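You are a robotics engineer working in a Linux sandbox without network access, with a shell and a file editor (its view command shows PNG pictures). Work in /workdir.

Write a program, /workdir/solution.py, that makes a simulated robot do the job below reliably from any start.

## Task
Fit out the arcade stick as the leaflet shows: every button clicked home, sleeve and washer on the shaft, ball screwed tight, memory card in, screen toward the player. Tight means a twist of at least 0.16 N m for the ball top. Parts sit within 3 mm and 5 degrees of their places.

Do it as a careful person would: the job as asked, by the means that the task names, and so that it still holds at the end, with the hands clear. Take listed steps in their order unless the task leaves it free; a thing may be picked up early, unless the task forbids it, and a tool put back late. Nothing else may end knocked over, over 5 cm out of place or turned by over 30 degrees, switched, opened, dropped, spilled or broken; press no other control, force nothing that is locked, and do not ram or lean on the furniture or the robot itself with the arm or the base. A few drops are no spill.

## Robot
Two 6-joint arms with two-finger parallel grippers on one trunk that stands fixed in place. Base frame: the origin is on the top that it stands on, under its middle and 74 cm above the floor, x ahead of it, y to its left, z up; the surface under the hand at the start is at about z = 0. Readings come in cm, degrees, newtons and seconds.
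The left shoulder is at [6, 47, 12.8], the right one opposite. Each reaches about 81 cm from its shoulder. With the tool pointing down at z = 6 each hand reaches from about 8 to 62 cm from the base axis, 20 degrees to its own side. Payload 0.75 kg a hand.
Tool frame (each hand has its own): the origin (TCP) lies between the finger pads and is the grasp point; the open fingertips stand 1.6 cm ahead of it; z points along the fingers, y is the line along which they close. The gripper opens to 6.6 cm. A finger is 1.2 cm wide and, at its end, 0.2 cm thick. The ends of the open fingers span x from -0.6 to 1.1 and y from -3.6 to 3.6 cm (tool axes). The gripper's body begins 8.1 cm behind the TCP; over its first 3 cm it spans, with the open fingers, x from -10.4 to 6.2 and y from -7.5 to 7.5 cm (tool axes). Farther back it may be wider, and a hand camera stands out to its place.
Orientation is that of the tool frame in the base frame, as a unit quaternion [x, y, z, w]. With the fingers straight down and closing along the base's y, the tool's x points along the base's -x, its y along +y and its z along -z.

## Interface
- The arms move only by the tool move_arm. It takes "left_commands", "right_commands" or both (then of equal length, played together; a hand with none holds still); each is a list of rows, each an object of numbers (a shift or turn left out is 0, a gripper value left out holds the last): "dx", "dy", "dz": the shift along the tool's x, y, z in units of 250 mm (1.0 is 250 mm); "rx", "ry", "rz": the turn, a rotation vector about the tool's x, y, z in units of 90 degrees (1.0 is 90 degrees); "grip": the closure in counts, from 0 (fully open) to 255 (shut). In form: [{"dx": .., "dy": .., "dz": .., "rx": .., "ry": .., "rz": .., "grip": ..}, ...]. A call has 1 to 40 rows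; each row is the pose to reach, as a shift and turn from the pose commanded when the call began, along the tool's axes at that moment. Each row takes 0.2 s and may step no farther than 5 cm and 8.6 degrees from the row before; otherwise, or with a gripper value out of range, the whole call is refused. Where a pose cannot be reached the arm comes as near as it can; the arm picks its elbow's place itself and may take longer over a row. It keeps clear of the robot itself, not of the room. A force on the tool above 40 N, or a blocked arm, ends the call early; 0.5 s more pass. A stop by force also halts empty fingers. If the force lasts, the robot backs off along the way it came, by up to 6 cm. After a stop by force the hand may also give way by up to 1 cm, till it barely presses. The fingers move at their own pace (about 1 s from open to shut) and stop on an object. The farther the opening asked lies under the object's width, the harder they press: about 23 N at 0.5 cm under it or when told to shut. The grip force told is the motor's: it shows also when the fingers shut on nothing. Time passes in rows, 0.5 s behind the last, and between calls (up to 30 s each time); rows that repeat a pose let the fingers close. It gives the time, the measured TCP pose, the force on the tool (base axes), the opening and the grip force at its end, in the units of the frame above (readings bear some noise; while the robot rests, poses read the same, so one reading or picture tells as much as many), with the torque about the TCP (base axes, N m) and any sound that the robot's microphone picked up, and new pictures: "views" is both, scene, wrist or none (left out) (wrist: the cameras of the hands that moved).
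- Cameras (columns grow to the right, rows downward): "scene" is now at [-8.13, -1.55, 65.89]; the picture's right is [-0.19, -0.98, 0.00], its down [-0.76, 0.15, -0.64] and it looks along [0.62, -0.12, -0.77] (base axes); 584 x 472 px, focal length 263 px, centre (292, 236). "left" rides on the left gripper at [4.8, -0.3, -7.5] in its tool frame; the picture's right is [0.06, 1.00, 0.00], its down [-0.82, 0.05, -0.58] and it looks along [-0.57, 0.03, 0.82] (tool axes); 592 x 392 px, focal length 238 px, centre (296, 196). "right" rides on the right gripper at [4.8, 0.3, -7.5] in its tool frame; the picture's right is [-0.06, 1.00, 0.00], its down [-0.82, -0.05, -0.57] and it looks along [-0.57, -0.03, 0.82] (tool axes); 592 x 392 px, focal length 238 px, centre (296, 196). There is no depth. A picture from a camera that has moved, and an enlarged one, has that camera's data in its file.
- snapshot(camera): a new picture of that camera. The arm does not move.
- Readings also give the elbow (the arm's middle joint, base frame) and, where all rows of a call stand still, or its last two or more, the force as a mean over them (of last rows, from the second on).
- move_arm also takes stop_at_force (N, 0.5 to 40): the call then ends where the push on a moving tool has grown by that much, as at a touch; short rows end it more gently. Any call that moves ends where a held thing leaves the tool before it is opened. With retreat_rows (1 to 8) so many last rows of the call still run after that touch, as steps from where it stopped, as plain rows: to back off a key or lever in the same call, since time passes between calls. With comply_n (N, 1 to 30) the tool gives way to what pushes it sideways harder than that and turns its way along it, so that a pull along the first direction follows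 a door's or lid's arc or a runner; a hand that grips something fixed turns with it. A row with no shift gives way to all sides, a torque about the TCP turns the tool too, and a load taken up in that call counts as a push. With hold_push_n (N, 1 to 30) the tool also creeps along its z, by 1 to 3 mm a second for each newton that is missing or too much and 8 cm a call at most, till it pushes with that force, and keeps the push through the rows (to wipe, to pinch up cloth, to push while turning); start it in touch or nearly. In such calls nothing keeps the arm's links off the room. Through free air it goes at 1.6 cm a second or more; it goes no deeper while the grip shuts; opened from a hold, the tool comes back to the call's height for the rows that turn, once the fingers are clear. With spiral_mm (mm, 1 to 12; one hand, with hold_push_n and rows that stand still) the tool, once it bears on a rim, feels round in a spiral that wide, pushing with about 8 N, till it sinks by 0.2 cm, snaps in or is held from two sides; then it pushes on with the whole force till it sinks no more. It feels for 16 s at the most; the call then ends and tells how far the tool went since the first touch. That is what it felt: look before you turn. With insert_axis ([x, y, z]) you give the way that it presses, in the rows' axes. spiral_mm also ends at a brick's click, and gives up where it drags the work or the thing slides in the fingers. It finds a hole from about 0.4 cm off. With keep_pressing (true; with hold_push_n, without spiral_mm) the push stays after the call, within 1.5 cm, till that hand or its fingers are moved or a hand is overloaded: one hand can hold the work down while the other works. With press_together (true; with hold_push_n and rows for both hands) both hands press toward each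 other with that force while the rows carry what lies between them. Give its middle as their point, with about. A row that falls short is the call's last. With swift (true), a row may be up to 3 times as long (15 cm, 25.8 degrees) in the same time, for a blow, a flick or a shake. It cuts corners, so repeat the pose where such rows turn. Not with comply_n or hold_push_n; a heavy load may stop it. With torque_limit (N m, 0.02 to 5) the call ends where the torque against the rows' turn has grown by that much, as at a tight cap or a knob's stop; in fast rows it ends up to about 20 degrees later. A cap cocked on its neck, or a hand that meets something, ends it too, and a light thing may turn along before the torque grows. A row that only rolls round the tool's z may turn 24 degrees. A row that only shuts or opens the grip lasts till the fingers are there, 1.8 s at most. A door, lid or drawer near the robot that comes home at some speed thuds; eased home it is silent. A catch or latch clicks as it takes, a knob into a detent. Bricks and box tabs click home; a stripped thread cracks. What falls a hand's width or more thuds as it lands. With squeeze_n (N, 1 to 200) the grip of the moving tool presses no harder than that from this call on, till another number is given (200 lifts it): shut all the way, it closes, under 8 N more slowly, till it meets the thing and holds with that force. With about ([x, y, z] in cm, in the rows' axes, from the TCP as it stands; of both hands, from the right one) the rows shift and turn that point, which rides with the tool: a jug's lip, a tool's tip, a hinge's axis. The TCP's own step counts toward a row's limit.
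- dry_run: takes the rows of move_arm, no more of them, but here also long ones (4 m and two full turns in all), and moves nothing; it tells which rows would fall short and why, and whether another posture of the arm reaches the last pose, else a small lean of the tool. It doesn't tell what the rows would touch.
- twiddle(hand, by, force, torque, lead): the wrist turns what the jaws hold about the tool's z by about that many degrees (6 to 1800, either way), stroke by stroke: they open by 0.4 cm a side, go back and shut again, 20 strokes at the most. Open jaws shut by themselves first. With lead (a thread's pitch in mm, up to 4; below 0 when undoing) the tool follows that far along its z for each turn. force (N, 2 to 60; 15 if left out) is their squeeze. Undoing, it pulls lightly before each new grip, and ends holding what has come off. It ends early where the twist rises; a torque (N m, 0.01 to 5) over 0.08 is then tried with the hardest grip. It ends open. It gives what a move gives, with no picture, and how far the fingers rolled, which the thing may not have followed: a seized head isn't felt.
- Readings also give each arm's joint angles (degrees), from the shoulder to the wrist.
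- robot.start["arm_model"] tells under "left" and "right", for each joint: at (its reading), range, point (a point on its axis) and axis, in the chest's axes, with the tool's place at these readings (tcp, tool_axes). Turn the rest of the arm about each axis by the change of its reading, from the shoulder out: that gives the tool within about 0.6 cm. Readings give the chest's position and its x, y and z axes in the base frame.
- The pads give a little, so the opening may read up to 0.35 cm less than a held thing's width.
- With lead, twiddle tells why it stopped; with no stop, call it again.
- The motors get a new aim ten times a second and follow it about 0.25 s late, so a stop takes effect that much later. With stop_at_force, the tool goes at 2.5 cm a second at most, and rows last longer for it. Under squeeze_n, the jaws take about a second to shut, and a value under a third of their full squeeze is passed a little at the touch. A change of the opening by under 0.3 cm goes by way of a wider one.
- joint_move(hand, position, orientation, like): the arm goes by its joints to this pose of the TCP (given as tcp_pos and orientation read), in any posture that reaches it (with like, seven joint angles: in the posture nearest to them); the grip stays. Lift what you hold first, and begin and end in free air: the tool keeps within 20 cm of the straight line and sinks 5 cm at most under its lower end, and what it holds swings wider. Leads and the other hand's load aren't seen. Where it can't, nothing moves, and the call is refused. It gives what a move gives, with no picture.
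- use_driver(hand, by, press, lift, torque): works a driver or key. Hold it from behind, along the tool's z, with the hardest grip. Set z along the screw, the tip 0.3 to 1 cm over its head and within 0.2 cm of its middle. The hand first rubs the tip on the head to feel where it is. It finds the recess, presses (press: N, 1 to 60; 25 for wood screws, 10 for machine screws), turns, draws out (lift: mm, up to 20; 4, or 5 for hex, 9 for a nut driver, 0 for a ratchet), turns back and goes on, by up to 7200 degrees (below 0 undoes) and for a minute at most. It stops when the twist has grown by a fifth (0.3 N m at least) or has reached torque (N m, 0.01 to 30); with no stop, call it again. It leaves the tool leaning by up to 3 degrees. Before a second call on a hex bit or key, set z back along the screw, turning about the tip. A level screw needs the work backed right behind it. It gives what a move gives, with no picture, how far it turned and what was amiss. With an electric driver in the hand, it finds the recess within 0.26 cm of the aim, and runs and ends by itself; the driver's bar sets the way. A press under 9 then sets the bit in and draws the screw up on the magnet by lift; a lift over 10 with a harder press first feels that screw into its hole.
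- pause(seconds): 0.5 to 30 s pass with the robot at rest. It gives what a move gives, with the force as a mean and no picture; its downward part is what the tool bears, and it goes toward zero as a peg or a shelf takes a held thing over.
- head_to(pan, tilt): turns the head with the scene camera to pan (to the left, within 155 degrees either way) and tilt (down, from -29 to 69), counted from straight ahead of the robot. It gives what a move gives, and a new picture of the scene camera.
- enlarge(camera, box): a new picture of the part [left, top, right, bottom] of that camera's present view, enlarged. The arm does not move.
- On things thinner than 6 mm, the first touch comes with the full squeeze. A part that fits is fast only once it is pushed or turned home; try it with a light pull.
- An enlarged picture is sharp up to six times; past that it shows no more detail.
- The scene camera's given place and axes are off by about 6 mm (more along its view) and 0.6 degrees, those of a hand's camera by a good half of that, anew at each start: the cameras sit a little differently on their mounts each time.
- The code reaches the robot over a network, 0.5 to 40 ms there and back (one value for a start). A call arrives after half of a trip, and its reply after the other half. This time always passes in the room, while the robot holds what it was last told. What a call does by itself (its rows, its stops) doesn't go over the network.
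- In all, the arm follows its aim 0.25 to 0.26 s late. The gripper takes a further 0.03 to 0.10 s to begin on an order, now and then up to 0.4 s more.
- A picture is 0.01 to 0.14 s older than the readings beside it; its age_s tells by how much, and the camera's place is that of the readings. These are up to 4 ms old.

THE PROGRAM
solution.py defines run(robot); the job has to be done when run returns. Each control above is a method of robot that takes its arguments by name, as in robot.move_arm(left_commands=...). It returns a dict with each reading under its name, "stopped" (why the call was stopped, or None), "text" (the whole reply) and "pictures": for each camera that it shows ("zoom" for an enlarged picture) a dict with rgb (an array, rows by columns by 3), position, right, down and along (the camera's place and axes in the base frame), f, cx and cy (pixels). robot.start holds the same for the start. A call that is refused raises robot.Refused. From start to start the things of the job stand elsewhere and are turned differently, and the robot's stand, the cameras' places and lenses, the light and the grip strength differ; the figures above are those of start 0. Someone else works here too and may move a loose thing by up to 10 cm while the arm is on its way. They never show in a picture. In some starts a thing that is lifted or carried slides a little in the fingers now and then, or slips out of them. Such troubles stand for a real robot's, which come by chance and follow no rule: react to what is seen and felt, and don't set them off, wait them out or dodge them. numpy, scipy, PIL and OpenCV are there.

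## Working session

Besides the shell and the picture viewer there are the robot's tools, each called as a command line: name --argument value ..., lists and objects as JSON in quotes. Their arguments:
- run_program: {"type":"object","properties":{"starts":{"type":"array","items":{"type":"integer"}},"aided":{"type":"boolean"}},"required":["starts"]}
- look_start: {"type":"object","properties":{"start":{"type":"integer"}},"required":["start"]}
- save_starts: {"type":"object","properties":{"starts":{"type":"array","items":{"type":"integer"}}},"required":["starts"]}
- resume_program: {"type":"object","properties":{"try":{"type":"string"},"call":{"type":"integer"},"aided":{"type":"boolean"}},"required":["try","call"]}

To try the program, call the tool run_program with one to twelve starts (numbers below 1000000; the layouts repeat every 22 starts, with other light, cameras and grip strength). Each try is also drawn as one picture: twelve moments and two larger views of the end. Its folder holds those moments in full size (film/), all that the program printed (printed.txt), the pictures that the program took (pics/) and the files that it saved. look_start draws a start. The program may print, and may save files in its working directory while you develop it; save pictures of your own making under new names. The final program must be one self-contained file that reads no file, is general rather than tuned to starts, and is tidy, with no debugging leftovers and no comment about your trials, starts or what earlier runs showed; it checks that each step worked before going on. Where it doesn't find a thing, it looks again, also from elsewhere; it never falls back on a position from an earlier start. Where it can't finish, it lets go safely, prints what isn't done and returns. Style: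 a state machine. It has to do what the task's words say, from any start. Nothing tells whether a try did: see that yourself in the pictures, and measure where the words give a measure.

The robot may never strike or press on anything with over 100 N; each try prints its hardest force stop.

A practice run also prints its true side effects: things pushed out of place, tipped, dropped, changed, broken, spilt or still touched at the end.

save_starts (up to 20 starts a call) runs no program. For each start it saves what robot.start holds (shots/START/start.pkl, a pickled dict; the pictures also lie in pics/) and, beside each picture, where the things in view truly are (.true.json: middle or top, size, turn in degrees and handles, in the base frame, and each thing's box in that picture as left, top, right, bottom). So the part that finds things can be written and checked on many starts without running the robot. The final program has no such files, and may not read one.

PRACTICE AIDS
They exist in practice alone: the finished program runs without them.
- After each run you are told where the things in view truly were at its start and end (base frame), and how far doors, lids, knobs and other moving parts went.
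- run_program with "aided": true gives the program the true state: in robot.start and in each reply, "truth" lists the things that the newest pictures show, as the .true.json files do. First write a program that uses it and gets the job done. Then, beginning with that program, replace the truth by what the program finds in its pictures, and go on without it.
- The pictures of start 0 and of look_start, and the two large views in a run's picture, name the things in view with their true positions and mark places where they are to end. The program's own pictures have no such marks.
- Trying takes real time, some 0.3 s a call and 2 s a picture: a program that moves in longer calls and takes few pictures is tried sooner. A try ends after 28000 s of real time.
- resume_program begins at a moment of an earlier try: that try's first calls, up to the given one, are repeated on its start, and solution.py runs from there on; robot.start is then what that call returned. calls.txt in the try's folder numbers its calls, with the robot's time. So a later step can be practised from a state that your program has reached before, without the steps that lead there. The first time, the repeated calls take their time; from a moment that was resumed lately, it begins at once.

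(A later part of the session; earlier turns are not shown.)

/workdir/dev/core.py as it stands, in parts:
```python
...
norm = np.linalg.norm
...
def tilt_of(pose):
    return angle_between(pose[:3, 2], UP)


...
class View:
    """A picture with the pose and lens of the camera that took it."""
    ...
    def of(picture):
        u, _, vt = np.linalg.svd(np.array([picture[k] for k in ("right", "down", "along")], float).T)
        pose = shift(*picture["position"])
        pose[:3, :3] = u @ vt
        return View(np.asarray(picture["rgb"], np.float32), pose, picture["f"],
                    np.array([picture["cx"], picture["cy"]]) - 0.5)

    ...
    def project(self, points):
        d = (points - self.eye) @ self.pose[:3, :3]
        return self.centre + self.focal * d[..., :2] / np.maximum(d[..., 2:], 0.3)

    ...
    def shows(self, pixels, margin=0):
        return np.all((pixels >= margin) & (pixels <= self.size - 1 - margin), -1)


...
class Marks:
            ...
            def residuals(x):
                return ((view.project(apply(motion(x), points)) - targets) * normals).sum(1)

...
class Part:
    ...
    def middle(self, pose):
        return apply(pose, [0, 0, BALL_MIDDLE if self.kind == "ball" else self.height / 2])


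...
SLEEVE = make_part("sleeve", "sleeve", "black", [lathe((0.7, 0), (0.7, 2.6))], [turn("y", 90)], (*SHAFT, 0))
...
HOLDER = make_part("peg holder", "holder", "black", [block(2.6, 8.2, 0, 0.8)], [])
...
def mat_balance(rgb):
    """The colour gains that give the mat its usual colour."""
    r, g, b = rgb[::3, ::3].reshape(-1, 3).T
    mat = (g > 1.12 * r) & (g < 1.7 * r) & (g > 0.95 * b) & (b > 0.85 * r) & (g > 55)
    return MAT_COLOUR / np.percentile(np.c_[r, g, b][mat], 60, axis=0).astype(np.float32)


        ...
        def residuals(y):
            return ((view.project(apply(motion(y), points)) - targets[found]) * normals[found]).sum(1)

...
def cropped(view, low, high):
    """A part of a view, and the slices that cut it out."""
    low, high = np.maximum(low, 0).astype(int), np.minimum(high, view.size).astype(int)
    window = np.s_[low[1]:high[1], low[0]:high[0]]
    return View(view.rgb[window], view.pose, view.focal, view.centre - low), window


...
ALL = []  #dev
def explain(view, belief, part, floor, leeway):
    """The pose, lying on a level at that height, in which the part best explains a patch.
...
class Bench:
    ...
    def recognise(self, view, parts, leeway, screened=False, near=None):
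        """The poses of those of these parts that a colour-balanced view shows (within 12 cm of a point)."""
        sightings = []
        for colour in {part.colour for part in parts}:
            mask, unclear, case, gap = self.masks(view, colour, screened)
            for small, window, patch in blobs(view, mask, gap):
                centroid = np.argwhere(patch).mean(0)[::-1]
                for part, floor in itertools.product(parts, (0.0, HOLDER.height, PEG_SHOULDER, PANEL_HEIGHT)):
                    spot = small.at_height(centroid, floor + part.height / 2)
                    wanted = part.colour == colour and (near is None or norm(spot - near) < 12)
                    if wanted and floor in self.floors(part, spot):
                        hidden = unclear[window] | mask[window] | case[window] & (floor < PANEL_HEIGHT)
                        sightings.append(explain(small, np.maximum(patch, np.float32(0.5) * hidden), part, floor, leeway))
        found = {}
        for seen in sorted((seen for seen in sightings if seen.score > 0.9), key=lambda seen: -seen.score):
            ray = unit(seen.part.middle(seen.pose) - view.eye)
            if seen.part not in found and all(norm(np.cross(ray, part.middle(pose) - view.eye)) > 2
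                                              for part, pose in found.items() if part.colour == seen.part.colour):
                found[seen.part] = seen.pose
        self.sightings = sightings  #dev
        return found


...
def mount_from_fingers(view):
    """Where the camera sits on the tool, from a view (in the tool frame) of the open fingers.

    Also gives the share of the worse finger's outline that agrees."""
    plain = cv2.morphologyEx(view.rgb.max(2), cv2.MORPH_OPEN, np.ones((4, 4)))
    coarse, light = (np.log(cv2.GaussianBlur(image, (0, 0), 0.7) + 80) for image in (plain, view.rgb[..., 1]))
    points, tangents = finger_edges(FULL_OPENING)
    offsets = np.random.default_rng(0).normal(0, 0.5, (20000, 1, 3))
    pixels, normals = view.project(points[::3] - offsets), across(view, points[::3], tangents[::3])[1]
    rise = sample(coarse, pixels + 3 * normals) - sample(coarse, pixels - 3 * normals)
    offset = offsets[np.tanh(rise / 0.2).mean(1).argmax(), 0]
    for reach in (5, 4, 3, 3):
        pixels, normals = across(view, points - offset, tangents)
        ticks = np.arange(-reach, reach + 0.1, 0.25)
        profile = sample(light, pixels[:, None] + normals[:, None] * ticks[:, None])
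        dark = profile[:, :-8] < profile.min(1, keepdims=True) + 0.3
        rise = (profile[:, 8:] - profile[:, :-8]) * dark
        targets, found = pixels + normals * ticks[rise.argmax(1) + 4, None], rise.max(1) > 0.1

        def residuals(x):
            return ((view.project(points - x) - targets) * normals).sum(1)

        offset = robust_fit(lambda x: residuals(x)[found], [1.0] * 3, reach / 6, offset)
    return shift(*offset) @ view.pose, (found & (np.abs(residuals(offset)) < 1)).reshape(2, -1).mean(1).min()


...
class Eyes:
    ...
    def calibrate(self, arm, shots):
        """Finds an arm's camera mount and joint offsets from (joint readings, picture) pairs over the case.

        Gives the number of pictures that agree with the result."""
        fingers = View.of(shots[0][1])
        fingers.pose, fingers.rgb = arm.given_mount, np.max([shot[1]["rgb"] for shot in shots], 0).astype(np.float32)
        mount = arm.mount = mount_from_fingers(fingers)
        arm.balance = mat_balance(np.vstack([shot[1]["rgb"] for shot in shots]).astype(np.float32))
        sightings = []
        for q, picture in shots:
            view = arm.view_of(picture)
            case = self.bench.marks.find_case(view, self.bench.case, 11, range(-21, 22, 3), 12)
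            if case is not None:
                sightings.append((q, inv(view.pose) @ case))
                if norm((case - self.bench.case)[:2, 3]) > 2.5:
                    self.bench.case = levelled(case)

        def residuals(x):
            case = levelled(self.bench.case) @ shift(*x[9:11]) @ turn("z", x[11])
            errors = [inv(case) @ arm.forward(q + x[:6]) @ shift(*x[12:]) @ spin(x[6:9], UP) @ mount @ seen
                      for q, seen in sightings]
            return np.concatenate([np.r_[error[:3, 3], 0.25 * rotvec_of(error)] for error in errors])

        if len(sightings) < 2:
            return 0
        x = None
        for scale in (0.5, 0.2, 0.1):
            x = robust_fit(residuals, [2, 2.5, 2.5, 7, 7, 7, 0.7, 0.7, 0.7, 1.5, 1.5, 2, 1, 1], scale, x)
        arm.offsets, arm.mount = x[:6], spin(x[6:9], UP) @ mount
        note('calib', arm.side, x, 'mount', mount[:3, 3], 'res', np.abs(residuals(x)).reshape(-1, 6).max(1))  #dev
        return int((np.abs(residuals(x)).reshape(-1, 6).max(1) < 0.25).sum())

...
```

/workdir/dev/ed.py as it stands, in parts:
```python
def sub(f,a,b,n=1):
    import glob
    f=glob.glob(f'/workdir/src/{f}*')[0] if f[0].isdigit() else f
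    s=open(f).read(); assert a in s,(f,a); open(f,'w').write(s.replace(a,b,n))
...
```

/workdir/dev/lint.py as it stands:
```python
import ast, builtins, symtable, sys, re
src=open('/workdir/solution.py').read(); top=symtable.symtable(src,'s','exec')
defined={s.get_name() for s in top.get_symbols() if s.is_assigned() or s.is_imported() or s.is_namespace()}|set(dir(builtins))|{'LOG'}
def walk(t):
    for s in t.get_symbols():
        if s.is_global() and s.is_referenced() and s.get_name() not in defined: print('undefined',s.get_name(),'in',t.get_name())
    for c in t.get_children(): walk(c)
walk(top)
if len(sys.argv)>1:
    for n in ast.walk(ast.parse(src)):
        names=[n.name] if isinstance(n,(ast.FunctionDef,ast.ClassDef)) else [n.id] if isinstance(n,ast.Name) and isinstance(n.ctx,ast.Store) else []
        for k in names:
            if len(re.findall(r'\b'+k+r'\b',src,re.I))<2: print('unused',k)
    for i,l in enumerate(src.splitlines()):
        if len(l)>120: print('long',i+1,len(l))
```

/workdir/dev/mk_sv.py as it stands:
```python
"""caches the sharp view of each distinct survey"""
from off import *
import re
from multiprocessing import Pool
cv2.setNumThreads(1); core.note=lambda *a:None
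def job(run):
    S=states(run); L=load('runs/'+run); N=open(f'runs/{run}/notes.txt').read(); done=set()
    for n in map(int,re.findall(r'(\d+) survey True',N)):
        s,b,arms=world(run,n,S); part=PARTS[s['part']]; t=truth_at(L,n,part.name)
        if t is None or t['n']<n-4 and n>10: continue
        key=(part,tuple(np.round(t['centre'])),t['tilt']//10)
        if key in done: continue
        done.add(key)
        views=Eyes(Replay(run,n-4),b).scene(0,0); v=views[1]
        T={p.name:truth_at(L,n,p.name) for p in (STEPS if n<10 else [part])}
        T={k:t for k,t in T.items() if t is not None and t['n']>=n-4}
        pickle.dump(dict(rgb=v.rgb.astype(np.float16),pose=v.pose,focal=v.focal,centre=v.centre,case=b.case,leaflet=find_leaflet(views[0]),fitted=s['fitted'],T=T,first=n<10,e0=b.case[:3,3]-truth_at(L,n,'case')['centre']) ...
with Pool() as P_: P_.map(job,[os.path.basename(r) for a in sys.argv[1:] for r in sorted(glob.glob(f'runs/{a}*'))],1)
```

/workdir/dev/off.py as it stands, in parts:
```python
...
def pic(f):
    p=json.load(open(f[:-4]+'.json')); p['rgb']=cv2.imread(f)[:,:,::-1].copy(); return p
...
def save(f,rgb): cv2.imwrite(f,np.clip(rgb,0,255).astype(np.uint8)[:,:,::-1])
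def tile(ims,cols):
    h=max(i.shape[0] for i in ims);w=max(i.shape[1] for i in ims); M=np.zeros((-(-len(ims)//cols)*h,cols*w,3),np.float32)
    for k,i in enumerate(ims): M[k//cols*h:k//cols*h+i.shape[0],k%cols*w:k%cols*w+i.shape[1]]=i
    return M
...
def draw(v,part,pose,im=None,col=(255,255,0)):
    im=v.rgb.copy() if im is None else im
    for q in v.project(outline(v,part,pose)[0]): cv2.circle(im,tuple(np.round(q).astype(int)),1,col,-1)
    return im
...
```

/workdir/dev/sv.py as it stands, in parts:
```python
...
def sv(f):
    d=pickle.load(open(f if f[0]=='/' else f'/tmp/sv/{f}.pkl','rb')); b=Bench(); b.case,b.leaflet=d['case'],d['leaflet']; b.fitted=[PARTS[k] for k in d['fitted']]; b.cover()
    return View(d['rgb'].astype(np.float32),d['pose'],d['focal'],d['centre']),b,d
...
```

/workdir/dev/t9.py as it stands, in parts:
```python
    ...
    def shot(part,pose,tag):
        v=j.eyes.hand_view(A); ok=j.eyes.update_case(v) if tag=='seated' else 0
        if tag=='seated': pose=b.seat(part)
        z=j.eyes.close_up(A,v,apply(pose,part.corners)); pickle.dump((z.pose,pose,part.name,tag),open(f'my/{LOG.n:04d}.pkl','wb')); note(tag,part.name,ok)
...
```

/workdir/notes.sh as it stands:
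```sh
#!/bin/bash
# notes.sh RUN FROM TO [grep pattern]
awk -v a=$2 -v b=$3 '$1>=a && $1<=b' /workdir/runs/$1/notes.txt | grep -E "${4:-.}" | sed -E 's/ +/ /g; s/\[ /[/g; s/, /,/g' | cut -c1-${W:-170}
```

```bash
cd /workdir && sed -n 172,215p src/30_parts.py; echo ------; cat build.sh; ls dev; cat dev/log.py 2>/dev/null | head -150
```

```text
    share = ((colours - colours[:, -1:]) * change[:, None]).sum(2) / ((change ** 2).sum(1)[:, None] + 1)
    edge += normals * np.clip(5.5 * (share.clip(0, 1).mean(1) - 0.5), -1.5, 1.5)[:, None]
    return (drop[np.arange(len(best)), best] > 0.7) & (norm(change, axis=1) > 15) & view.shows(pixels, 3), edge


def fit_outline(view, belief, part, pose, spread, reaches):
    """Moves a pose, within a spread of shifts and turns, onto the outline; also gives the share that fits."""
    start, pivot, x = pose, part.middle(pose), np.zeros(6)

    def motion(y):
        return shift(*y[:3]) @ spin(y[3:], pivot)

    for reach in reaches:
        points, normals = outline(view, part, pose)
        found, targets = match_outline(view, belief, view.project(points), normals, reach)
        if found.sum() < 8:
            return pose, 0.0
        points = apply(inv(motion(x)), points[found])

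        def residuals(y):
            return ((view.project(apply(motion(y), points)) - targets[found]) * normals[found]).sum(1)

        x = robust_fit(residuals, spread, reach / 3, x, 2)
        pose = motion(x) @ start
    return pose, float((1 / (1 + (residuals(x) / 0.7) ** 2)).sum() / len(found))


def edge_strength(slopes, pixels, normals):
    """How sharply the colour changes across an outline, for each row of pixel positions."""
    return norm(sample(slopes[0], pixels) * normals[:, :1] + sample(slopes[1], pixels) * normals[:, 1:], axis=2)


def refine(view, part, pose, spread):
    """Searches within a spread of shifts and turns for the pose whose outline lies on the picture's edges."""
    pivot, spread = part.middle(pose), np.asarray(spread, float)
    grain = max(1.0, 0.02 * view.focal / norm(pivot - view.eye))
    soft, sharp = (cv2.GaussianBlur(view.rgb, (0, 0), blur * grain) for blur in (1.5, 0.7))
    coarse, fine, plain = (np.gradient(image, axis=(1, 0))
                           for image in (1.5 * grain * np.log(soft + 25), 0.7 * grain * np.log(sharp + 25), sharp))

    def motion(x):
        return shift(*x[:3]) @ spin(x[3:], pivot)

    x, draws = np.zeros(6), np.random.default_rng(0).normal(size=(2000, 6)) * np.linspace(0, 1.5, 2000)[:, None] ** 0.5
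------
#!/bin/bash
# build.sh dev [tail.py] : development build with logging; build.sh : the plain build (lines marked #dev are left out)
cd /workdir; cat src/*.py > dev/core.py
if [ -n "$1" ]; then shift; cp dev/core.py solution.py; printf '\n\n' >> solution.py; cat dev/head.py "$@" >> solution.py; else grep -v '#dev' dev/core.py > solution.py; fi
python3 -m py_compile solution.py
python3 dev/lint.py
__pycache__
bundle.py
bundle2.py
chk_all.py
chk_calib.py
chk_case.py
chk_case2.py
chk_held.py
chk_mount.py
chk_plan.py
chk_rec.py
chk_survey.py
core.py
core_old.py
drop.py
ed.py
fingerfit.py
head.py
heldshow.py
hshow.py
jumps.py
lag2.py
lagfit.py
lastpic.py
lib0.py
lint.py
mk_sv.py
off.py
profilefit.py
surveys.pkl
sv.py
svall.py
svshow.py
t1.py
t10.py
t11.py
t12.py
t2.py
t3.py
t4.py
t5.py
t6.py
t7.py
t8.py
t9.py
vis0.py
x0.py
```

```bash
cd /workdir && cat dev/drop.py; cat resume.py; cat dev/chk_mount.py
```

```text
DROPPED=set(); RNG=np.random.default_rng()
def maybe_drop(j,path):
    if j.hold is None or j.part in DROPPED: return path
    DROPPED.add(j.part); A=j.arm; k=RNG.integers(3,len(path)); up=RNG.uniform(0,3); tilt=RNG.uniform(-20,20)
    path=[A.joints(within_reach(A,shift(z=up*s)@A.forward(q)@turn('y',tilt*s))) for q,s in zip(path[:k],np.linspace(0,1,k))]
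    A.follow(path); A.grip(A.opening+1); A.grip(0); note('DROP',j.part.name,A.pose[:3,3]); raise Blocked('test drop')
_check=Job.check
def _skip(j):
    note('!! blocked GAVE UP',j.part.name); STEPS.remove(j.part); j.visits.clear(); j.bench.loose.pop(j.part,None)
    if j.hold is not None: j.put_down()
    if not j.bench.unfitted: j.park(); return State.DONE
    j.part,j.examined,j.misfits,j.last_seen=j.bench.unfitted[0],False,0,None; return State.CHOOSE
_finish=Job.finish
Job.finish=lambda j:_skip(j) if j.bench.unfitted else _finish(j)
PATIENCE.update({State.SEARCH:12,State.GRASP:9,State.SURVEY:5})
#!/usr/bin/env python3
"""resume.py RUN CALL [tail.py]: builds a development solution.py that goes on from the last state begun at or before that call"""
import sys,pickle,base64,subprocess
run,n=sys.argv[1],int(sys.argv[2]); S=[]
with open(f'runs/{run}/states.pkl','rb') as f:
    try:
        while True: S.append(pickle.load(f))
    except EOFError: pass
s=[x for x in S if x['n']<=n][-1]; s=[x for x in S if x['n']==s['n'] and x['part']==s['part']][0]; print('call',s['n'],s['state'],s['part'])
open('/tmp/resume_tail.py','w').write(f'''
SAVED=pickle.loads(__import__('base64').b64decode({base64.b64encode(pickle.dumps(s))!r}))
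def restore(robot):
    s=SAVED; N={{p.name:p for p in STEPS}}
    def init(a,robot,side): a.robot,a.side,a.sounds=robot,side,''; a.__dict__.update(s['arms'][side]); a.read(robot.start)
    Arm.__init__=init; j=Job(robot); b=j.bench
    b.case,b.leaflet,b.holder=s['case'],s['leaflet'],s['holder']; b.loose={{N[k]:T for k,T in s['loose'].items()}}; b.fitted=[N[k] for k in s['fitted']]; b.cover(*[N[s['part']]]*(s['state'] in('PRESS','CHECK')))
    j.part,j.hold,j.arm=N[s['part']],s['hold'],j.arms[s['side']=='right']; j.__dict__.update(s.get('job',{{}}))
    if s.get('plan'): j.plan=Plan(0,j.arm,*s['plan'])
    return j
def go(j):
    j.prepare=lambda:State[SAVED['state']]; j.run()
def run(robot):
    robot=Log(robot); robot.start=robot.pause(seconds=0.5); go(restore(robot))
''')
subprocess.run(['./build.sh','dev','/tmp/resume_tail.py',*sys.argv[3:]])
from off import *
import re
core.note=lambda *a:None
def cases(pats):
  for a in pats:
    for r in sorted(glob.glob(f'runs/{a}*')):
        run=os.path.basename(r); N=open(r+'/notes.txt').read()
        for n,side in re.findall(r'(\d+) calib (\w+)',N):
            n=int(n); fs=[f for k in range(n-4,n+1) for f in glob.glob(f'{r}/my/{k:04d}_{side}.png')]
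            s,b,arms=world(run,n); v=View.of(pic(fs[0])); v.pose=arms[side].given_mount; st=np.array([pic(f)['rgb'] for f in fs]).astype(np.float32); v.rgb=st.max(0)
            ys=[x['hold'] for x in states(run) if x['state']=='INSERT' and x['side']==side and 'button' in x['part']]
            yield run,side,v,st,np.median([apply(h,[0,0,2.3])[1] for h in ys]) if ys else np.nan
if __name__=='__main__':
  ims=[]
  for run,side,v,st,y in cases(sys.argv[1:]):
    m=mount_from_fingers(v); print(run,side,(m-v.pose)[:3,3],round(y,2))
    im=cv2.resize((v.rgb/255)**.6*255,None,fx=2,fy=2); w=replace(v,pose=m)
    for q in w.project(finger_edges(6.6)[0][::2]): cv2.circle(im,tuple(np.round(q*2+.5).astype(int)),1,(255,255,0),-1)
    im=im[240:440,330:850].copy(); cv2.putText(im,run+side,(2,14),0,.5,(255,255,0)); ims.append(im)
  save('/tmp/m1.png',tile(ims,3))
```

```bash
cd /workdir && cat dev/ed.py dev/head.py && sed -n 1,200p dev/off.py
```

```text
def sub(f,a,b,n=1):
    import glob
    f=glob.glob(f'/workdir/src/{f}*')[0] if f[0].isdigit() else f
    s=open(f).read(); assert a in s,(f,a); open(f,'w').write(s.replace(a,b,n))
def between(f,a,b,new):
    import glob
    f=glob.glob(f'/workdir/src/{f}*')[0]
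    s=open(f).read(); i=s.index(a); j=s.index(b,i+1); open(f,'w').write(s[:i]+new+s[j:])
import pickle, json, os, time
np.set_printoptions(suppress=True,linewidth=200,precision=2)
class Log:
    def __init__(s, robot):
        s._r=robot; s.start=robot.start; s.Refused=robot.Refused; s.n=0
        s.f=open('log.pkl','wb'); s._put('start',{},robot.start)
        global LOG; LOG=s
    def _put(s,name,kw,r):
        d={k:v for k,v in r.items() if k!='pictures'}
        d['pictures']={c:{k:v for k,v in p.items() if k!='rgb'} for c,p in (r.get('pictures') or {}).items()}
        s.truth=r.get('truth') or getattr(s,'truth',[])
        pickle.dump((s.n,name,kw,d),s.f); s.f.flush()
        os.makedirs('my',exist_ok=True)
        for c,p in (r.get('pictures') or {}).items():
            cv2.imwrite(f'my/{s.n:04d}_{c}.png',p['rgb'][:,:,::-1],[cv2.IMWRITE_PNG_COMPRESSION,1])
            json.dump({k:np.asarray(v).tolist() for k,v in p.items() if k!='rgb'},open(f'my/{s.n:04d}_{c}.json','w'))
    def __getattr__(s,name):
        def call(**kw):
            try:
                r=getattr(s._r,name)(**kw)
            except s.Refused as e:
                s.n+=1; s._put(name,kw,{'refused':str(e),'text':''}); raise
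            s.n+=1; s._put(name,kw,r); return r
        return call
_nf=open('notes.txt','w')
def note(*a): print(LOG.n,*a,file=_nf,flush=True)
def tru(A,part): return [(t['centre'],t['yaw'],t.get('tilt')) for t in LOG.truth if part.name in t['name']]
def keep_held(A,hold,part): pickle.dump((A.mount,hold,A.opening,part.name),open(f'my/{LOG.n:04d}.pkl','wb'))
_cf=open('states.pkl','wb')
def checkpoint(j,state):
    b=j.bench
    pickle.dump(dict(n=LOG.n,state=state.name,part=j.part.name,side=j.arm.side,hold=j.hold,case=b.case,leaflet=b.leaflet,holder=b.holder,loose={p.name:T for p,T in b.loose.items()},fitted=[p.name for p in b.fitted],
      plan=j.plan and (j.plan.tool,j.plan.opening,j.plan.pose),job={k:v for k,v in j.__dict__.items() if isinstance(v,(bool,int,float,np.ndarray))},
      arms={a.side:{k:getattr(a,k) for k in ('offsets','calibrated','balance','mount','given_mount','command','q','shoulder','opening')} for a in j.arms}),_cf); _cf.flush()
def P(T): return np.r_[T[:3,3],swing(UP*np.sign(T[2,2]),T[:3,2])[:2]]
def maybe_drop(j,path): return path
"""offline helpers"""
import sys, json, pickle, glob, os, time
sys.path.insert(0,'/workdir/dev')
from core import *
import core
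np.set_printoptions(suppress=True,precision=2,linewidth=220)
def pic(f):
    p=json.load(open(f[:-4]+'.json')); p['rgb']=cv2.imread(f)[:,:,::-1].copy(); return p
def load(run):
    out=[]
    with open(run+'/log.pkl','rb') as f:
        while True:
            try: out.append(pickle.load(f))
            except EOFError: return out
def save(f,rgb): cv2.imwrite(f,np.clip(rgb,0,255).astype(np.uint8)[:,:,::-1])
def tile(ims,cols):
    h=max(i.shape[0] for i in ims);w=max(i.shape[1] for i in ims); M=np.zeros((-(-len(ims)//cols)*h,cols*w,3),np.float32)
    for k,i in enumerate(ims): M[k//cols*h:k//cols*h+i.shape[0],k%cols*w:k%cols*w+i.shape[1]]=i
    return M
def truths(run):
    T={}
    for n,_,_,r in load(run):
        for t in r.get('truth',[]):
            k=t['name'].replace('large ','').replace('small ','').replace(' button','').replace('shaft ','').replace('dust ','').replace('memory card','card').replace(' top','').replace('arcade stick ','')
            if k=='leaflet' and abs(t['centre'][1])>35: continue
            T.setdefault(k,t)
    return T
core.note=print
def draw(v,part,pose,im=None,col=(255,255,0)):
    im=v.rgb.copy() if im is None else im
    for q in v.project(outline(v,part,pose)[0]): cv2.circle(im,tuple(np.round(q).astype(int)),1,col,-1)
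    return im
PARTS={p.name:p for p in STEPS}
def heldview(run,n):
    mount,hold,op,name=pickle.load(open(f'{run}/my/{n:04d}.pkl','rb')); v=View.of(pic(f'{run}/my/{n:04d}_zoom.png')); v.pose=mount
    return v,PARTS[name],hold,op
def heldim(run,n):
    v,part,hold,op=heldview(run,n); im=draw(v,part,hold)
    for q in v.project(finger_edges(op)[0][::3]): cv2.circle(im,tuple(np.round(q).astype(int)),1,(0,255,255),-1)
    return im
def moves(run):
    last={}
    for n,name,kw,r in load(run):
        for t in r.get('truth',[]):
            k=t['name']
            if k=='leaflet' or 'centre' not in t: continue
            x=np.r_[t['centre'],t.get('tilt',0)/30]
            if k in last and np.abs(x-last[k][1]).max()>0.15: print(' ',k,last[k][0],'->',n,last[k][1][:3],x[:3],t.get('tilt'))
            last[k]=(n,x)
def states(run):
    S=[]
    with open(f'runs/{run}/states.pkl','rb') as f:
        try:
            while True: S.append(pickle.load(f))
        except EOFError: return S
core.P=lambda T: np.r_[T[:3,3],swing(UP*np.sign(T[2,2]),T[:3,2])[:2]]; P=core.P; core.tru=lambda *a:''
def world(run,n,S=None):
    """bench and arms as known when the state containing call n began"""
    s=[x for x in (S or states(run)) if x['n']<n][-1]; b=Bench(); arms={}
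    b.case,b.leaflet,b.holder=s['case'],s['leaflet'],s['holder']; b.loose={PARTS[k]:T for k,T in s['loose'].items()}; b.fitted=[PARTS[k] for k in s['fitted']]; b.cover(*[PARTS[s['part']]]*(s['state'] in('PRESS','CHECK')))
    for side,d in s['arms'].items(): a=arms[side]=Arm.__new__(Arm); a.side=side; a.__dict__.update(d)
    return s,b,arms
def handview(run,n,S=None):
    s,b,arms=world(run,n,S); f=glob.glob(f'runs/{run}/my/{n:04d}_*.png')[0]; A=arms.get(f.split('_')[-1][:-4],arms[s['side']]); v=A.view_of(pic(f))
    if A.balance is not None: v.rgb*=A.balance
    return v,b,A,s
def drawcase(v,case,marks,im=None,k=2):
    im=cv2.resize((v.rgb/255).clip(0,1)**.75*255,None,fx=k,fy=k) if im is None else im
    found,t,_=marks.match(replace(v,rgb=cv2.GaussianBlur(v.rgb,(0,0),.6)),case,2)
    for q,f in zip(v.project(apply(case,marks.points)),found): cv2.circle(im,tuple(np.round((q+.5)*k-.5).astype(int)),1,(0,255,0) if f else (255,0,255),-1)
    return im
class Replay:
    """a robot that gives back the logged pictures from call n on"""
    def __init__(s,run,n): s.run,s.n=run,n-1
    def __getattr__(s,name):
        def call(**kw):
            s.n+=1; return {'pictures':{f.split('_')[-1][:-4]:pic(f) for f in glob.glob(f'runs/{s.run}/my/{s.n:04d}_*.png')}}
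        return call
def truth_at(L,n,name):
    for m,_,_,r in L[:n+1][::-1]:
        for t in r.get('truth',[]):
            if name in t['name']: return t|{'n':m}
```

```bash
cd /workdir && cat > /tmp/e.py <<'EOF'
from ed import *
sub('40','(np.abs(residuals(offset)) < 1)).reshape','(np.abs(residuals(offset)) < 1.6)).reshape')
sub('60','''        fingers = View.of(shots[0][1])
        fingers.pose, fingers.rgb = arm.given_mount, np.max([shot[1]["rgb"] for shot in shots], 0).astype(np.float32)
        mount = arm.mount = mount_from_fingers(fingers)
        arm.balance = mat_balance(np.vstack([shot[1]["rgb"] for shot in shots]).astype(np.float32))
''','''        images = [View.of(picture).rgb for _, picture in shots]
        lightest = np.max([*images, self.robot.start["pictures"][arm.side]["rgb"]], 0)
        mount, share = mount_from_fingers(replace(View.of(shots[0][1]), rgb=lightest, pose=arm.given_mount))
        arm.mount, arm.balance = mount, mat_balance(np.vstack(images))
''')
sub('60','''        if len(sightings) < 2:
            return 0
''','''        if len(sightings) < 2 or share < 0.6:
            return 0
''')
sub('60',"""'mount', mount[:3, 3], 'res'""","""'mount', mount[:3, 3], share, 'res'""")
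sub('dev/chk_mount.py',"""v.rgb=st.max(0)""","""v.rgb=np.maximum(st.max(0),pic(f'{r}/my/0000_{side}.png')['rgb']).astype(np.float32)""")
sub('dev/chk_mount.py',"""m=mount_from_fingers(v); print(run,side,(m-v.pose)[:3,3],round(y,2))""","""m,sh=mount_from_fingers(v); print(run,side,(m-v.pose)[:3,3],round(sh,2),round(y,2))""")
EOF
./py /tmp/e.py && ./build.sh dev && ./py dev/chk_mount.py 032 031 027
```

```text
032_start22 right [ 0.28  0.09 -0.25] 1.0 -0.04
032_start22 left [-0.41  0.04  0.25] 1.0 nan
032_start23 right [-0.1  -0.28 -0.04] 1.0 -0.02
032_start23 left [-0.52  0.27  0.72] 1.0 nan
032_start24 right [-0.14 -0.51 -0.41] 1.0 -0.03
032_start25 right [-0.19  0.2   0.02] 1.0 -0.02
032_start25 left [-0.06 -0.16  0.38] 1.0 nan
032_start26 right [ 0.28  0.16 -0.24] 1.0 -0.01
032_start26 left [ 0.17 -0.1   0.4 ] 1.0 nan
032_start27 right [-0.34  0.01  0.3 ] 0.89 -0.03
032_start28 right [ 0.02 -0.17  0.14] 1.0 -0.02
032_start28 left [-0.07  0.09  0.19] 1.0 nan
032_start30 right [ 0.16  0.06 -0.62] 1.0 -0.02
032_start30 left [-0.15  0.5   0.05] 1.0 nan
032_start31 right [ 0.11 -0.03  0.04] 0.99 -0.23
032_start32 right [ 0.71  0.14 -0.17] 1.0 -0.02
032_start32 left [0.02 0.08 0.1 ] 1.0 nan
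032_start51 right [-0.08 -0.15  0.13] 1.0 -0.02
032_start51 left [ 0.42  0.12 -0.18] 1.0 nan
031_start1 right [-0.68 -0.01  0.66] 1.0 0.0
031_start1 left [-0.06  0.05  0.33] 1.0 nan
031_start10 right [ 0.1  -0.19  0.16] 0.92 0.01
031_start10 left [ 0.23  0.37 -0.55] 1.0 nan
031_start3 right [-0.13 -0.3   0.61] 1.0 -0.02
031_start3 left [-0.45  0.22  0.76] 1.0 nan
031_start5 right [-0.28 -0.32  0.09] 1.0 -0.01
031_start5 left [0.27 0.05 0.34] 1.0 nan
031_start6 right [-0.38  0.03  0.23] 1.0 -0.1
031_start6 left [-0.18  0.1   0.45] 1.0 nan
031_start7 right [-0.38 -0.06  0.26] 0.92 -0.01
031_start7 left [-0.01  0.2  -0.16] 1.0 nan
027_start0 right [ 0.01  0.41 -0.35] 1.0 0.02
027_start0 left [ 0.18 -0.24  0.52] 1.0 nan
027_start10 right [ 0.1  -0.19  0.14] 0.89 -0.01
027_start10 left [ 0.23  0.37 -0.55] 1.0 nan
027_start2 right [-0.13 -0.3  -0.05] 1.0 -0.02
027_start29 right [0.05 0.37 0.07] 0.95 -0.03
027_start29 left [-0.5  -0.28  0.5 ] 1.0 nan
027_start4 right [ 0.56 -0.07 -0.08] 1.0 -0.02
027_start4 left [0.14 0.37 0.4 ] 1.0 nan
027_start6 right [-0.38  0.03  0.23] 1.0 -0.04
027_start8 right [-0.13  0.09  0.26] 1.0 -0.02
027_start8 left [-0.03  0.36 -0.21] 1.0 nan
027_start9 right [ 0.28 -0.04 -0.49] 1.0 -0.02
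```

```bash
cd /workdir && cat dev/jumps.py dev/hshow.py; ./py dev/jumps.py 032
```

```text
"""beliefs of loose parts that are far from the truth"""
from off import *
for a in sys.argv[1:]:
  for r in sorted(glob.glob(f'runs/{a}*')):
    run=os.path.basename(r); L=load(r); last={}; prev=None
    for s in states(run):
        for k,T in s['loose'].items():
            t=truth_at(L,s['n'],k); m=PARTS[k].middle(T)
            if t and (k not in last or norm(last[k]-m)>0.01) and norm(m-t['centre'])>2.5: print(run,prev['n'],prev['state'],prev['part'],'->',k,m,round(tilt_of(T)),'true',t['centre'])
            last[k]=m
        prev=s
"""crops of wide locates with the best hypotheses"""
from off import *
core.note=lambda *a:None
ims=[]
for a in sys.argv[1:]:
    run,n=a.split(':'); n=int(n); v,b,A,s=handview(run,n); A.opening=6.6; p=PARTS[s['part']]; core.ALL.clear(); before=b.loose.get(p)
    t=truth_at(load('runs/'+run),n,p.name); c=np.array(t['centre'])
    sh=Eyes(None,b).update_parts(A,v,c); sc=lambda a:a[5]+.5*a[6]+.5*a[7]-a[8]
    print(a,p.name,t['centre'],t['tilt'],'share',sh.get(p),'old',before is not None and round(refine_lying(v,p,before,.7)[1],2))
    for h in sorted([h for h in core.ALL if norm(h[4]-c)<4],key=lambda h:-sc(h))[:2]: print('    ',h[0],h[1],round(h[3]),h[4],round(sc(h),2),np.array(h[5:]))
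    q=v.project(c); h=(3.2 if p is not CARD else 5.5)*v.focal/norm(c-v.eye); w,_=cropped(v,q-h,q+h); z=140/h; w=View(cv2.resize(w.rgb,None,fx=z,fy=z),w.pose,w.focal*z,(w.centre+.5)*z-.5)
    im=(w.rgb/255).clip(0,1)**.8*255; S=[x for x in b.sightings if x.pose is not None and norm(x.part.middle(x.pose)-c)<4]
    if S: x=max(S,key=lambda s:s.score); draw(w,x.part,x.pose,im); draw(w,x.part,refine_lying(v,x.part,x.pose,.2)[0],im,(0,255,255))
    cv2.putText(im,f"{a[4:]} {t['tilt']}",(2,14),0,.5,(255,255,0)); ims.append(im)
save('/tmp/m1.png',tile(ims,5))
032_start22 188 GRASP red button -> ball top [ 43.56 -41.49   1.11] 0 true [47.7, -1.9, 1.6]
032_start22 323 EXAMINE memory card -> sleeve [10.3   5.59  1.04] 90 true [36.0, 13.1, 1.3]
032_start23 182 GRASP red button -> ball top [ 44.79 -15.45   1.18] 0 true [42.8, 0.7, 1.6]
032_start23 375 GRASP washer -> ball top [25.4   4.65  2.99] 0 true [42.8, 0.7, 1.6]
032_start24 179 GRASP red button -> ball top [ 21.59 -56.68   1.28] 0 true [20.5, -1.2, 1.6]
032_start25 187 GRASP red button -> ball top [ 50.68 -38.49   1.45] 0 true [42.2, 4.4, 1.6]
032_start26 13 GRASP purple button -> sleeve [ 49.65 -16.45   0.08] 90 true [49.4, -2.7, 1.3]
032_start26 188 GRASP red button -> ball top [ 25.97 -29.29   1.29] 0 true [51.5, 12.8, 1.6]
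032_start27 208 GRASP red button -> ball top [ 13.31 -29.89   1.28] 0 true [11.2, 2.7, 1.6]
032_start28 2 SURVEY purple button -> sleeve [ 45.6  -25.58   0.7 ] 90 true [19.3, -18.5, 1.3]
032_start28 212 GRASP red button -> ball top [ 40.37 -39.     1.49] 0 true [27.4, 10.1, 1.6]
032_start30 184 GRASP red button -> ball top [ 31.89 -49.94   1.32] 0 true [49.4, -9.2, 1.6]
032_start31 263 GRASP red button -> ball top [ 13.41 -10.68   1.35] 0 true [25.3, 0.1, 1.7]
032_start32 180 GRASP red button -> ball top [ 27.21 -38.03   1.37] 0 true [42.3, -6.8, 1.6]
032_start51 13 GRASP purple button -> sleeve [ 42.8  -32.98   0.86] 90 true [37.6, 7.8, 1.3]
032_start51 176 GRASP red button -> ball top [ 18.23 -37.63   1.25] 0 true [36.9, 13.8, 1.6]
```

```bash
cd /workdir && W=160 ./notes.sh 032_start22 186 195; W=160 ./notes.sh 032_start23 374 382; ls runs/032_start22/my | grep -E '^01(8|9).*png'; ls runs/032_start23/my | grep -E '^03(7|8).*png'
```

```text
186 == CHECK yellow button right 252.6
188 over_seat [-0.03 -0. -0.02 0.14 -0.28] 1.0
188 check -0.022460588854833485 [([21.8,-15.6,4.6],56.0,0)]
188 == CHOOSE red button right 253.5
188 choose 0.0 right 0.0 [43.76 -41.45 2.75 0. -0. ]
188 == GRASP red button right 253.5
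190 locate True 0 0.93 [43.37 -41.51 -0.42 -0. 0. ] [([43.9,-41.3,1.5],-6.0,0)]
192 locate False 0 0.96 [43.35 -41.51 -0.29 0. 0. ] [([43.9,-41.3,1.5],-6.0,0)]
375 == GRASP washer right 471.5
377 locate True 0 0.91 [25.43 4.99 1.91 0. 0. ] [([25.4,4.8,1.9],-90.0,0)]
379 locate False 0 0.95 [25.42 5.03 1.81 0. 0. ] [([25.4,4.8,1.9],-90.0,0)]
0188_right.png
0190_right.png
0192_right.png
0199_right.png
0373_left.png
0377_right.png
0379_right.png
0386_right.png
0388_right.png
```

```bash
cd /workdir && rm -f /tmp/m?.png; sed -i 's/key=lambda h:-sc(h))\[:2\]/key=lambda h:-sc(h))[:4]/' dev/hshow.py; ./py dev/hshow.py 032_start22:190 032_start23:377 032_start24:181 032_start25:189 032_start26:190
```

```text
032_start22:190 red button [43.9, -41.3, 1.5] 0 share None old 0.93
     ball top 0.0 0 [ 43.47 -41.5    1.33] 1.68 [0.98 0.77 0.65 0.01]
     red button 0.0 0 [ 43.36 -41.51   1.15] 1.46 [0.97 0.86 0.13 0.01]
     washer 0.0 4 [ 43.89 -41.44   0.19] 1.24 [0.82 0.83 0.03 0.01]
     red button 0.0 158 [ 43.21 -41.54   2.14] 1.23 [0.97 0.73 0.26 0.23]
032_start23:377 washer [25.4, 4.8, 1.9] 0 share None old 0.91
     ball top 0.8 0 [25.4   4.66  2.88] 1.49 [0.86 0.72 0.61 0.03]
     washer 1.8 0 [25.44  4.98  2.04] 1.39 [0.9  0.93 0.06 0.  ]
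     washer 0.8 1 [25.44  5.    2.  ] 1.26 [0.9  0.94 0.06 0.13]
032_start24:181 red button [21.3, -57.1, 1.5] 0 share None old 0.94
     ball top 0.0 0 [ 21.59 -56.75   1.4 ] 1.61 [0.97 0.78 0.49 0.  ]
     red button 0.0 0 [ 21.57 -56.86   1.24] 1.53 [0.98 0.93 0.18 0.01]
     washer 0.0 6 [ 21.66 -56.29   0.17] 1.22 [0.81 0.81 0.04 0.01]
     red button 0.0 180 [ 21.59 -56.69   1.12] 1.21 [0.93 0.52 0.14 0.05]
032_start25:189 red button [50.7, -38.3, 1.5] 0 share None old 0.88
     ball top 0.0 0 [ 50.68 -38.44   1.58] 1.77 [0.98 0.84 0.76 0.  ]
     red button 0.0 0 [ 50.67 -38.31   1.44] 1.57 [0.97 0.91 0.28 0.  ]
     red button 0.0 180 [ 50.67 -38.5    1.31] 1.29 [0.92 0.49 0.34 0.04]
     red button 0.0 95 [ 50.69 -38.55   1.02] 1.29 [0.88 0.49 0.54 0.11]
032_start26:190 red button [25.3, -30.2, 1.5] 0 share None old 0.85
     ball top 0.0 0 [ 25.95 -29.44   1.6 ] 1.48 [0.87 0.66 0.56 0.  ]
     red button 0.0 0 [ 25.95 -29.55   1.41] 1.42 [0.88 0.77 0.32 0.  ]
     red button 0.0 180 [ 25.99 -29.39   1.28] 1.19 [0.89 0.58 0.12 0.04]
     red button 0.0 94 [ 25.99 -29.3    1.05] 1.16 [0.85 0.45 0.39 0.1 ]
```

View /tmp/m1.png

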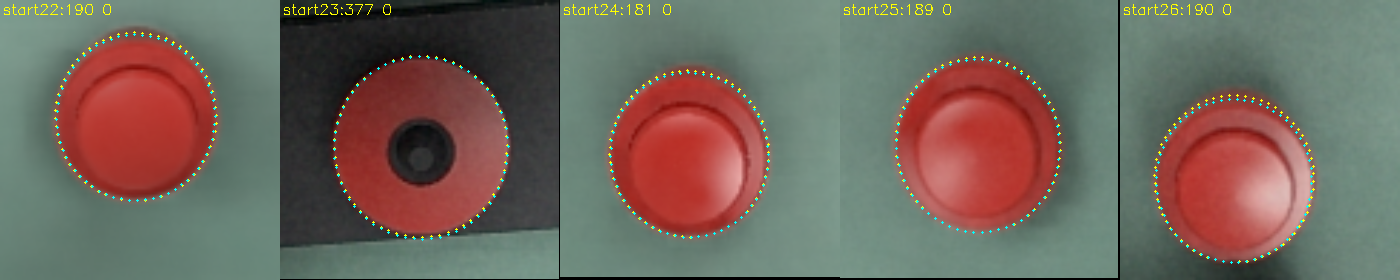

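```bash
cd /workdir && cat > /tmp/e.py <<'EOF'
from ed import *
sub('30','''        """The poses of those of these parts that a colour-balanced view shows (within 12 cm of a point)."""
''','''        """The poses of those of these parts that a colour-balanced view shows.

        Near a point, only 12 cm around it count, and parts are rather taken to be where they were."""
''')
sub('30','''                    wanted = part.colour == colour and (near is None or norm(spot - near) < 12)
''','''                    moved = 0 if near is None or part not in self.loose else norm(spot - part.middle(self.loose[part]))
                    wanted = part.colour == colour and moved < 12 and (near is None or norm(spot - near) < 12)
''')
sub('30','''                        sightings.append(explain(small, np.maximum(patch, np.float32(0.5) * hidden), part, floor, leeway))
''','''                        seen = explain(small, np.maximum(patch, np.float32(0.5) * hidden), part, floor, leeway)
                        sightings.append(replace(seen, score=seen.score - 0.13 * np.clip(moved - 1.5, 0, 3)))
''')
EOF
./py /tmp/e.py && ./build.sh dev && ./py dev/mk_sv.py 032 >/dev/null; ls /tmp/sv | grep 032; cat dev/svshow.py; rm -f /tmp/m?.png; ./py dev/sv.py '032*'
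```

```text
032_start22_375.pkl
032_start22_7.pkl
032_start23_414.pkl
032_start23_7.pkl
032_start24_179.pkl
032_start24_395.pkl
032_start24_7.pkl
032_start25_437.pkl
032_start25_7.pkl
032_start26_344.pkl
032_start26_7.pkl
032_start27_417.pkl
032_start27_61.pkl
032_start27_7.pkl
032_start28_426.pkl
032_start28_7.pkl
032_start28_97.pkl
032_start30_429.pkl
032_start30_7.pkl
032_start31_159.pkl
032_start31_7.pkl
032_start32_7.pkl
032_start51_327.pkl
032_start51_7.pkl
from sv import *
ims=[]
for a in sys.argv[1:]:
    f,k=a.split(':'); v,b,d=sv(f); k=[x for x in d['T'] if x.startswith(k)][0]; p=PARTS[k]; b.holder=b.recognise(v,[HOLDER],0.1).get(HOLDER)
    t=np.array(d['T'][k]['centre'])+d['e0']; b.recognise(v,[p],0.1,near=t)
    c=v.project(t); h=40 if p is not CARD else 70; w,_=cropped(v,c-h,c+h); z=120/h; w=View(cv2.resize(w.rgb,None,fx=z,fy=z),w.pose,w.focal*z,(w.centre+.5)*z-.5)
    im=(w.rgb/255).clip(0,1)**.8*255; S=[s for s in b.sightings if s.pose is not None and norm(p.middle(s.pose)-t)<4]
    if S: s=max(S,key=lambda s:s.score); draw(w,p,s.pose,im); cv2.putText(im,f'{s.score:.2f} {tilt_of(s.pose):.0f}',(2,232),0,.5,(255,255,0))
    cv2.putText(im,f"{f[4:]} {d['T'][k]['tilt']}",(2,14),0,.5,(255,255,0)); ims.append(im)
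save('/tmp/m1.png',tile(ims,6))
032_start22_7 sleeve e0.4 a90 [36.0, 13.1, 1.3] 0
032_start26_7 sleeve e0.5 a90 [49.4, -2.7, 1.3] 0
032_start32_7 sleeve MISSING [46.5, 3.3, 1.3] 0
```

```bash
cd /workdir && cat dev/sv.py; cat > /tmp/a.py <<'EOF'
from sv import *
ims=[]
for f in ('032_start28_7','032_start32_7','032_start22_7','032_start26_7'):
    v,b,d=sv(f); b.holder=b.recognise(v,[HOLDER],0.1).get(HOLDER); F=b.recognise(v,[SLEEVE],0.1)
    print(f,d['T'].get('sleeve',{}).get('centre'),[(round(s.score,2),SLEEVE.middle(s.pose).round(1).tolist(),round(tilt_of(s.pose))) for s in b.sightings if s.pose is not None])
    for c3 in [SLEEVE.middle(s.pose) for s in b.sightings if s.score>0.8]+([np.array(d['T']['sleeve']['centre'])+d['e0']] if 'sleeve' in d['T'] else []):
        c=v.project(c3); h=50; w,_=cropped(v,c-h,c+h); z=120/h; w=View(cv2.resize(w.rgb,None,fx=z,fy=z),w.pose,w.focal*z,(w.centre+.5)*z-.5)
        im=(w.rgb/255).clip(0,1)**.7*255
        for s in b.sightings:
            if s.score>0.8: draw(w,SLEEVE,s.pose,im)
        cv2.putText(im,f[4:],(2,14),0,.5,(255,255,0)); ims.append(im)
save('/tmp/m1.png',tile(ims,5))
EOF
./py /tmp/a.py
```

```text
from off import *
core.note=lambda *a:None
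def sv(f):
    d=pickle.load(open(f if f[0]=='/' else f'/tmp/sv/{f}.pkl','rb')); b=Bench(); b.case,b.leaflet=d['case'],d['leaflet']; b.fitted=[PARTS[k] for k in d['fitted']]; b.cover()
    return View(d['rgb'].astype(np.float32),d['pose'],d['focal'],d['centre']),b,d
def err(part,pose,t,e0=0):
    e=norm((part.middle(pose)-t['centre']-e0)[:2]); a=tilt_of(pose); tt=t['tilt']
    if part in(SLEEVE,CARD,WASHER): a,tt=min(a,180-a),min(tt,180-tt)
    return e,(0 if part is BALL else a-tt)
def job(f):
    v,b,d=sv(f); out=[]
    b.holder=b.recognise(v,[HOLDER],0.1).get(HOLDER)
    if b.holder is None: out.append('holder MISSING')
    cols={PARTS[k].colour for k in d['T']}
    found=b.recognise(v,[p for p in b.unfitted if p.colour in cols],0.1)
    for k,t in d['T'].items():
        p=PARTS[k]
        if p not in found: out.append(f"{k} MISSING {t['centre']} {t['tilt']}"); continue
        e,a=err(p,found[p],t,d['e0'])
        if e>0.8 or abs(a)>10: out.append(f"{k} e{e:.1f} a{a:.0f} {t['centre']} {t['tilt']}")
    return ''.join(f'{os.path.basename(f)[:-4]} {o}\n' for o in out)
if __name__=='__main__':
    from multiprocessing import Pool
    cv2.setNumThreads(1)
    with Pool() as P_: print(''.join(P_.map(job,sorted(f for a in sys.argv[1:] for f in glob.glob(f'/tmp/sv/{a}.pkl')),1)))
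032_start28_7 [19.3, -18.5, 1.3] [(np.float64(1.01), [45.6, -25.6, 0.7], 90), (np.float64(0.71), [39.5, 23.6, 0.7], 90), (np.float64(1.02), [18.9, -18.8, 1.3], 0)]
032_start32_7 [46.5, 3.3, 1.3] []
032_start22_7 [36.0, 13.1, 1.3] [(np.float64(0.61), [35.5, -36.9, 0.7], 90), (np.float64(0.92), [46.9, -1.8, 0.7], 90), (np.float64(1.01), [36.4, 13.5, 0.6], 90)]
032_start26_7 [49.4, -2.7, 1.3] [(np.float64(1.18), [49.9, -2.0, 0.6], 90), (np.float64(0.89), [50.5, 13.2, 0.7], 90), (np.float64(0.77), [24.7, -28.2, 0.7], 90), (np.float64(0.95), [36.8, -47.2, 0.7], 90)]
```

View /tmp/m1.png

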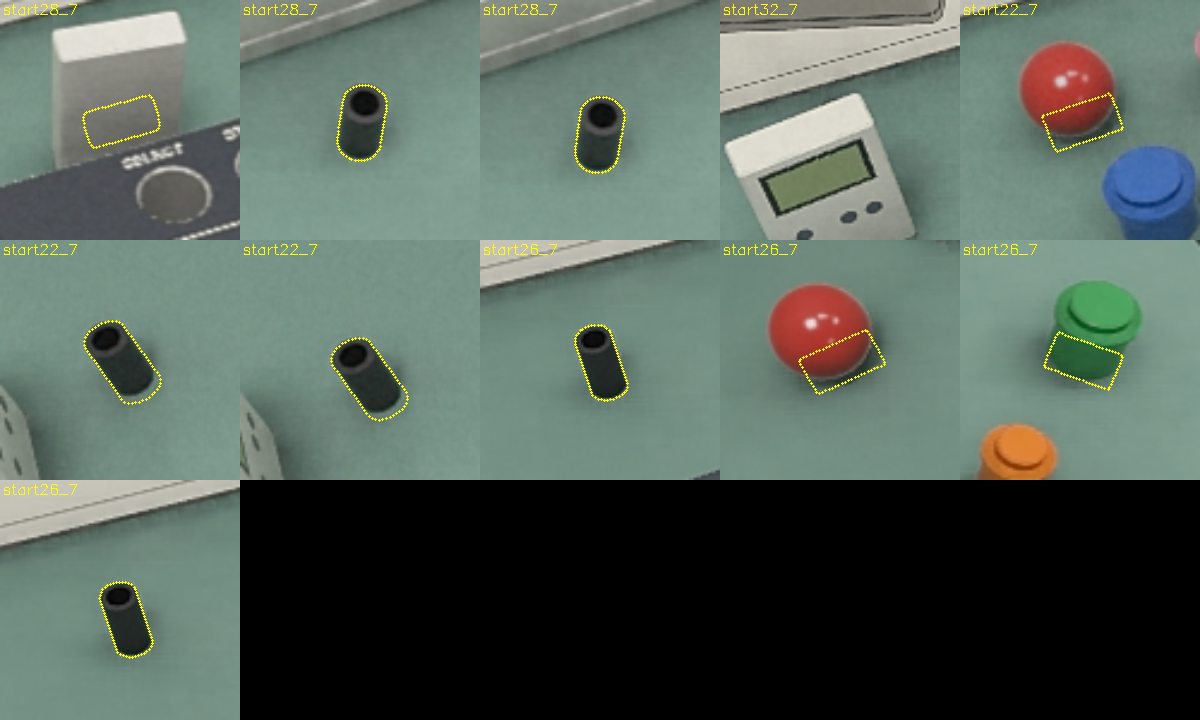

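```bash
cd /workdir && cat > /tmp/a.py <<'EOF'
from sv import *
from multiprocessing import Pool
R=[]
_sh=core.shading
def sh(view,belief,part,pose):
    R.append((part.middle(pose),np.percentile(view.rgb[belief==1].max(1),[10,25,50]))); return _sh(view,belief,part,pose)
core.shading=sh
def job(f):
    v,b,d=sv(f); out=[]
    if 'sleeve' not in d['T']: return out
    b.holder=b.recognise(v,[HOLDER],0.1).get(HOLDER); R.clear(); core.ALL.clear(); b.recognise(v,[SLEEVE],0.1); t=np.array(d['T']['sleeve']['centre'])+d['e0']
    for s in b.sightings:
        if s.score>0.75:
            m=SLEEVE.middle(s.pose); i=np.argmin([norm(r[0]-m) for r in R]); out.append((norm(m-t)<2,os.path.basename(f),round(s.score,2),np.array(core.ALL[i][5:]),R[i][1],m[2].round(1),d['T']['sleeve']['tilt']))
    return out
cv2.setNumThreads(1)
with Pool() as p: O=sum(p.map(job,sorted(glob.glob('/tmp/sv/*.pkl'))),[])
T=np.array([np.r_[o[2],o[3],o[4]] for o in O if o[0]]); F=np.array([np.r_[o[2],o[3],o[4]] for o in O if not o[0]])
print(len(T),len(F)); print(np.percentile(T,[0,10,50,90,100],axis=0)); print(np.percentile(F,[0,10,50,90,100],axis=0))
for o in O:
    if o[0] and o[4][1]>42 or not o[0] and o[4][1]<48: print(*o)
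EOF
./py /tmp/a.py | head -60
```

```text
multiprocessing.pool.RemoteTraceback: 
"""
Traceback (most recent call last):
  File "/tmp/a.py", line 14, in job
    m=SLEEVE.middle(s.pose); i=np.argmin([norm(r[0]-m) for r in R]); out.append((norm(m-t)<2,os.path.basename(f),round(s.score,2),np.array(core.ALL[i][5:]),R[i][1],m[2].round(1),d['T']['sleeve']['tilt']))
                                                                                                                                           ~~~~~~~~^^^
IndexError: list index out of range
"""

The above exception was the direct cause of the following exception:

Traceback (most recent call last):
  File "/tmp/a.py", line 17, in <module>
    with Pool() as p: O=sum(p.map(job,sorted(glob.glob('/tmp/sv/*.pkl'))),[])
                            ~~~~~^^^^^^^^^^^^^^^^^^^^^^^^^^^^^^^^^^^^^^^^
IndexError: list index out of range
```

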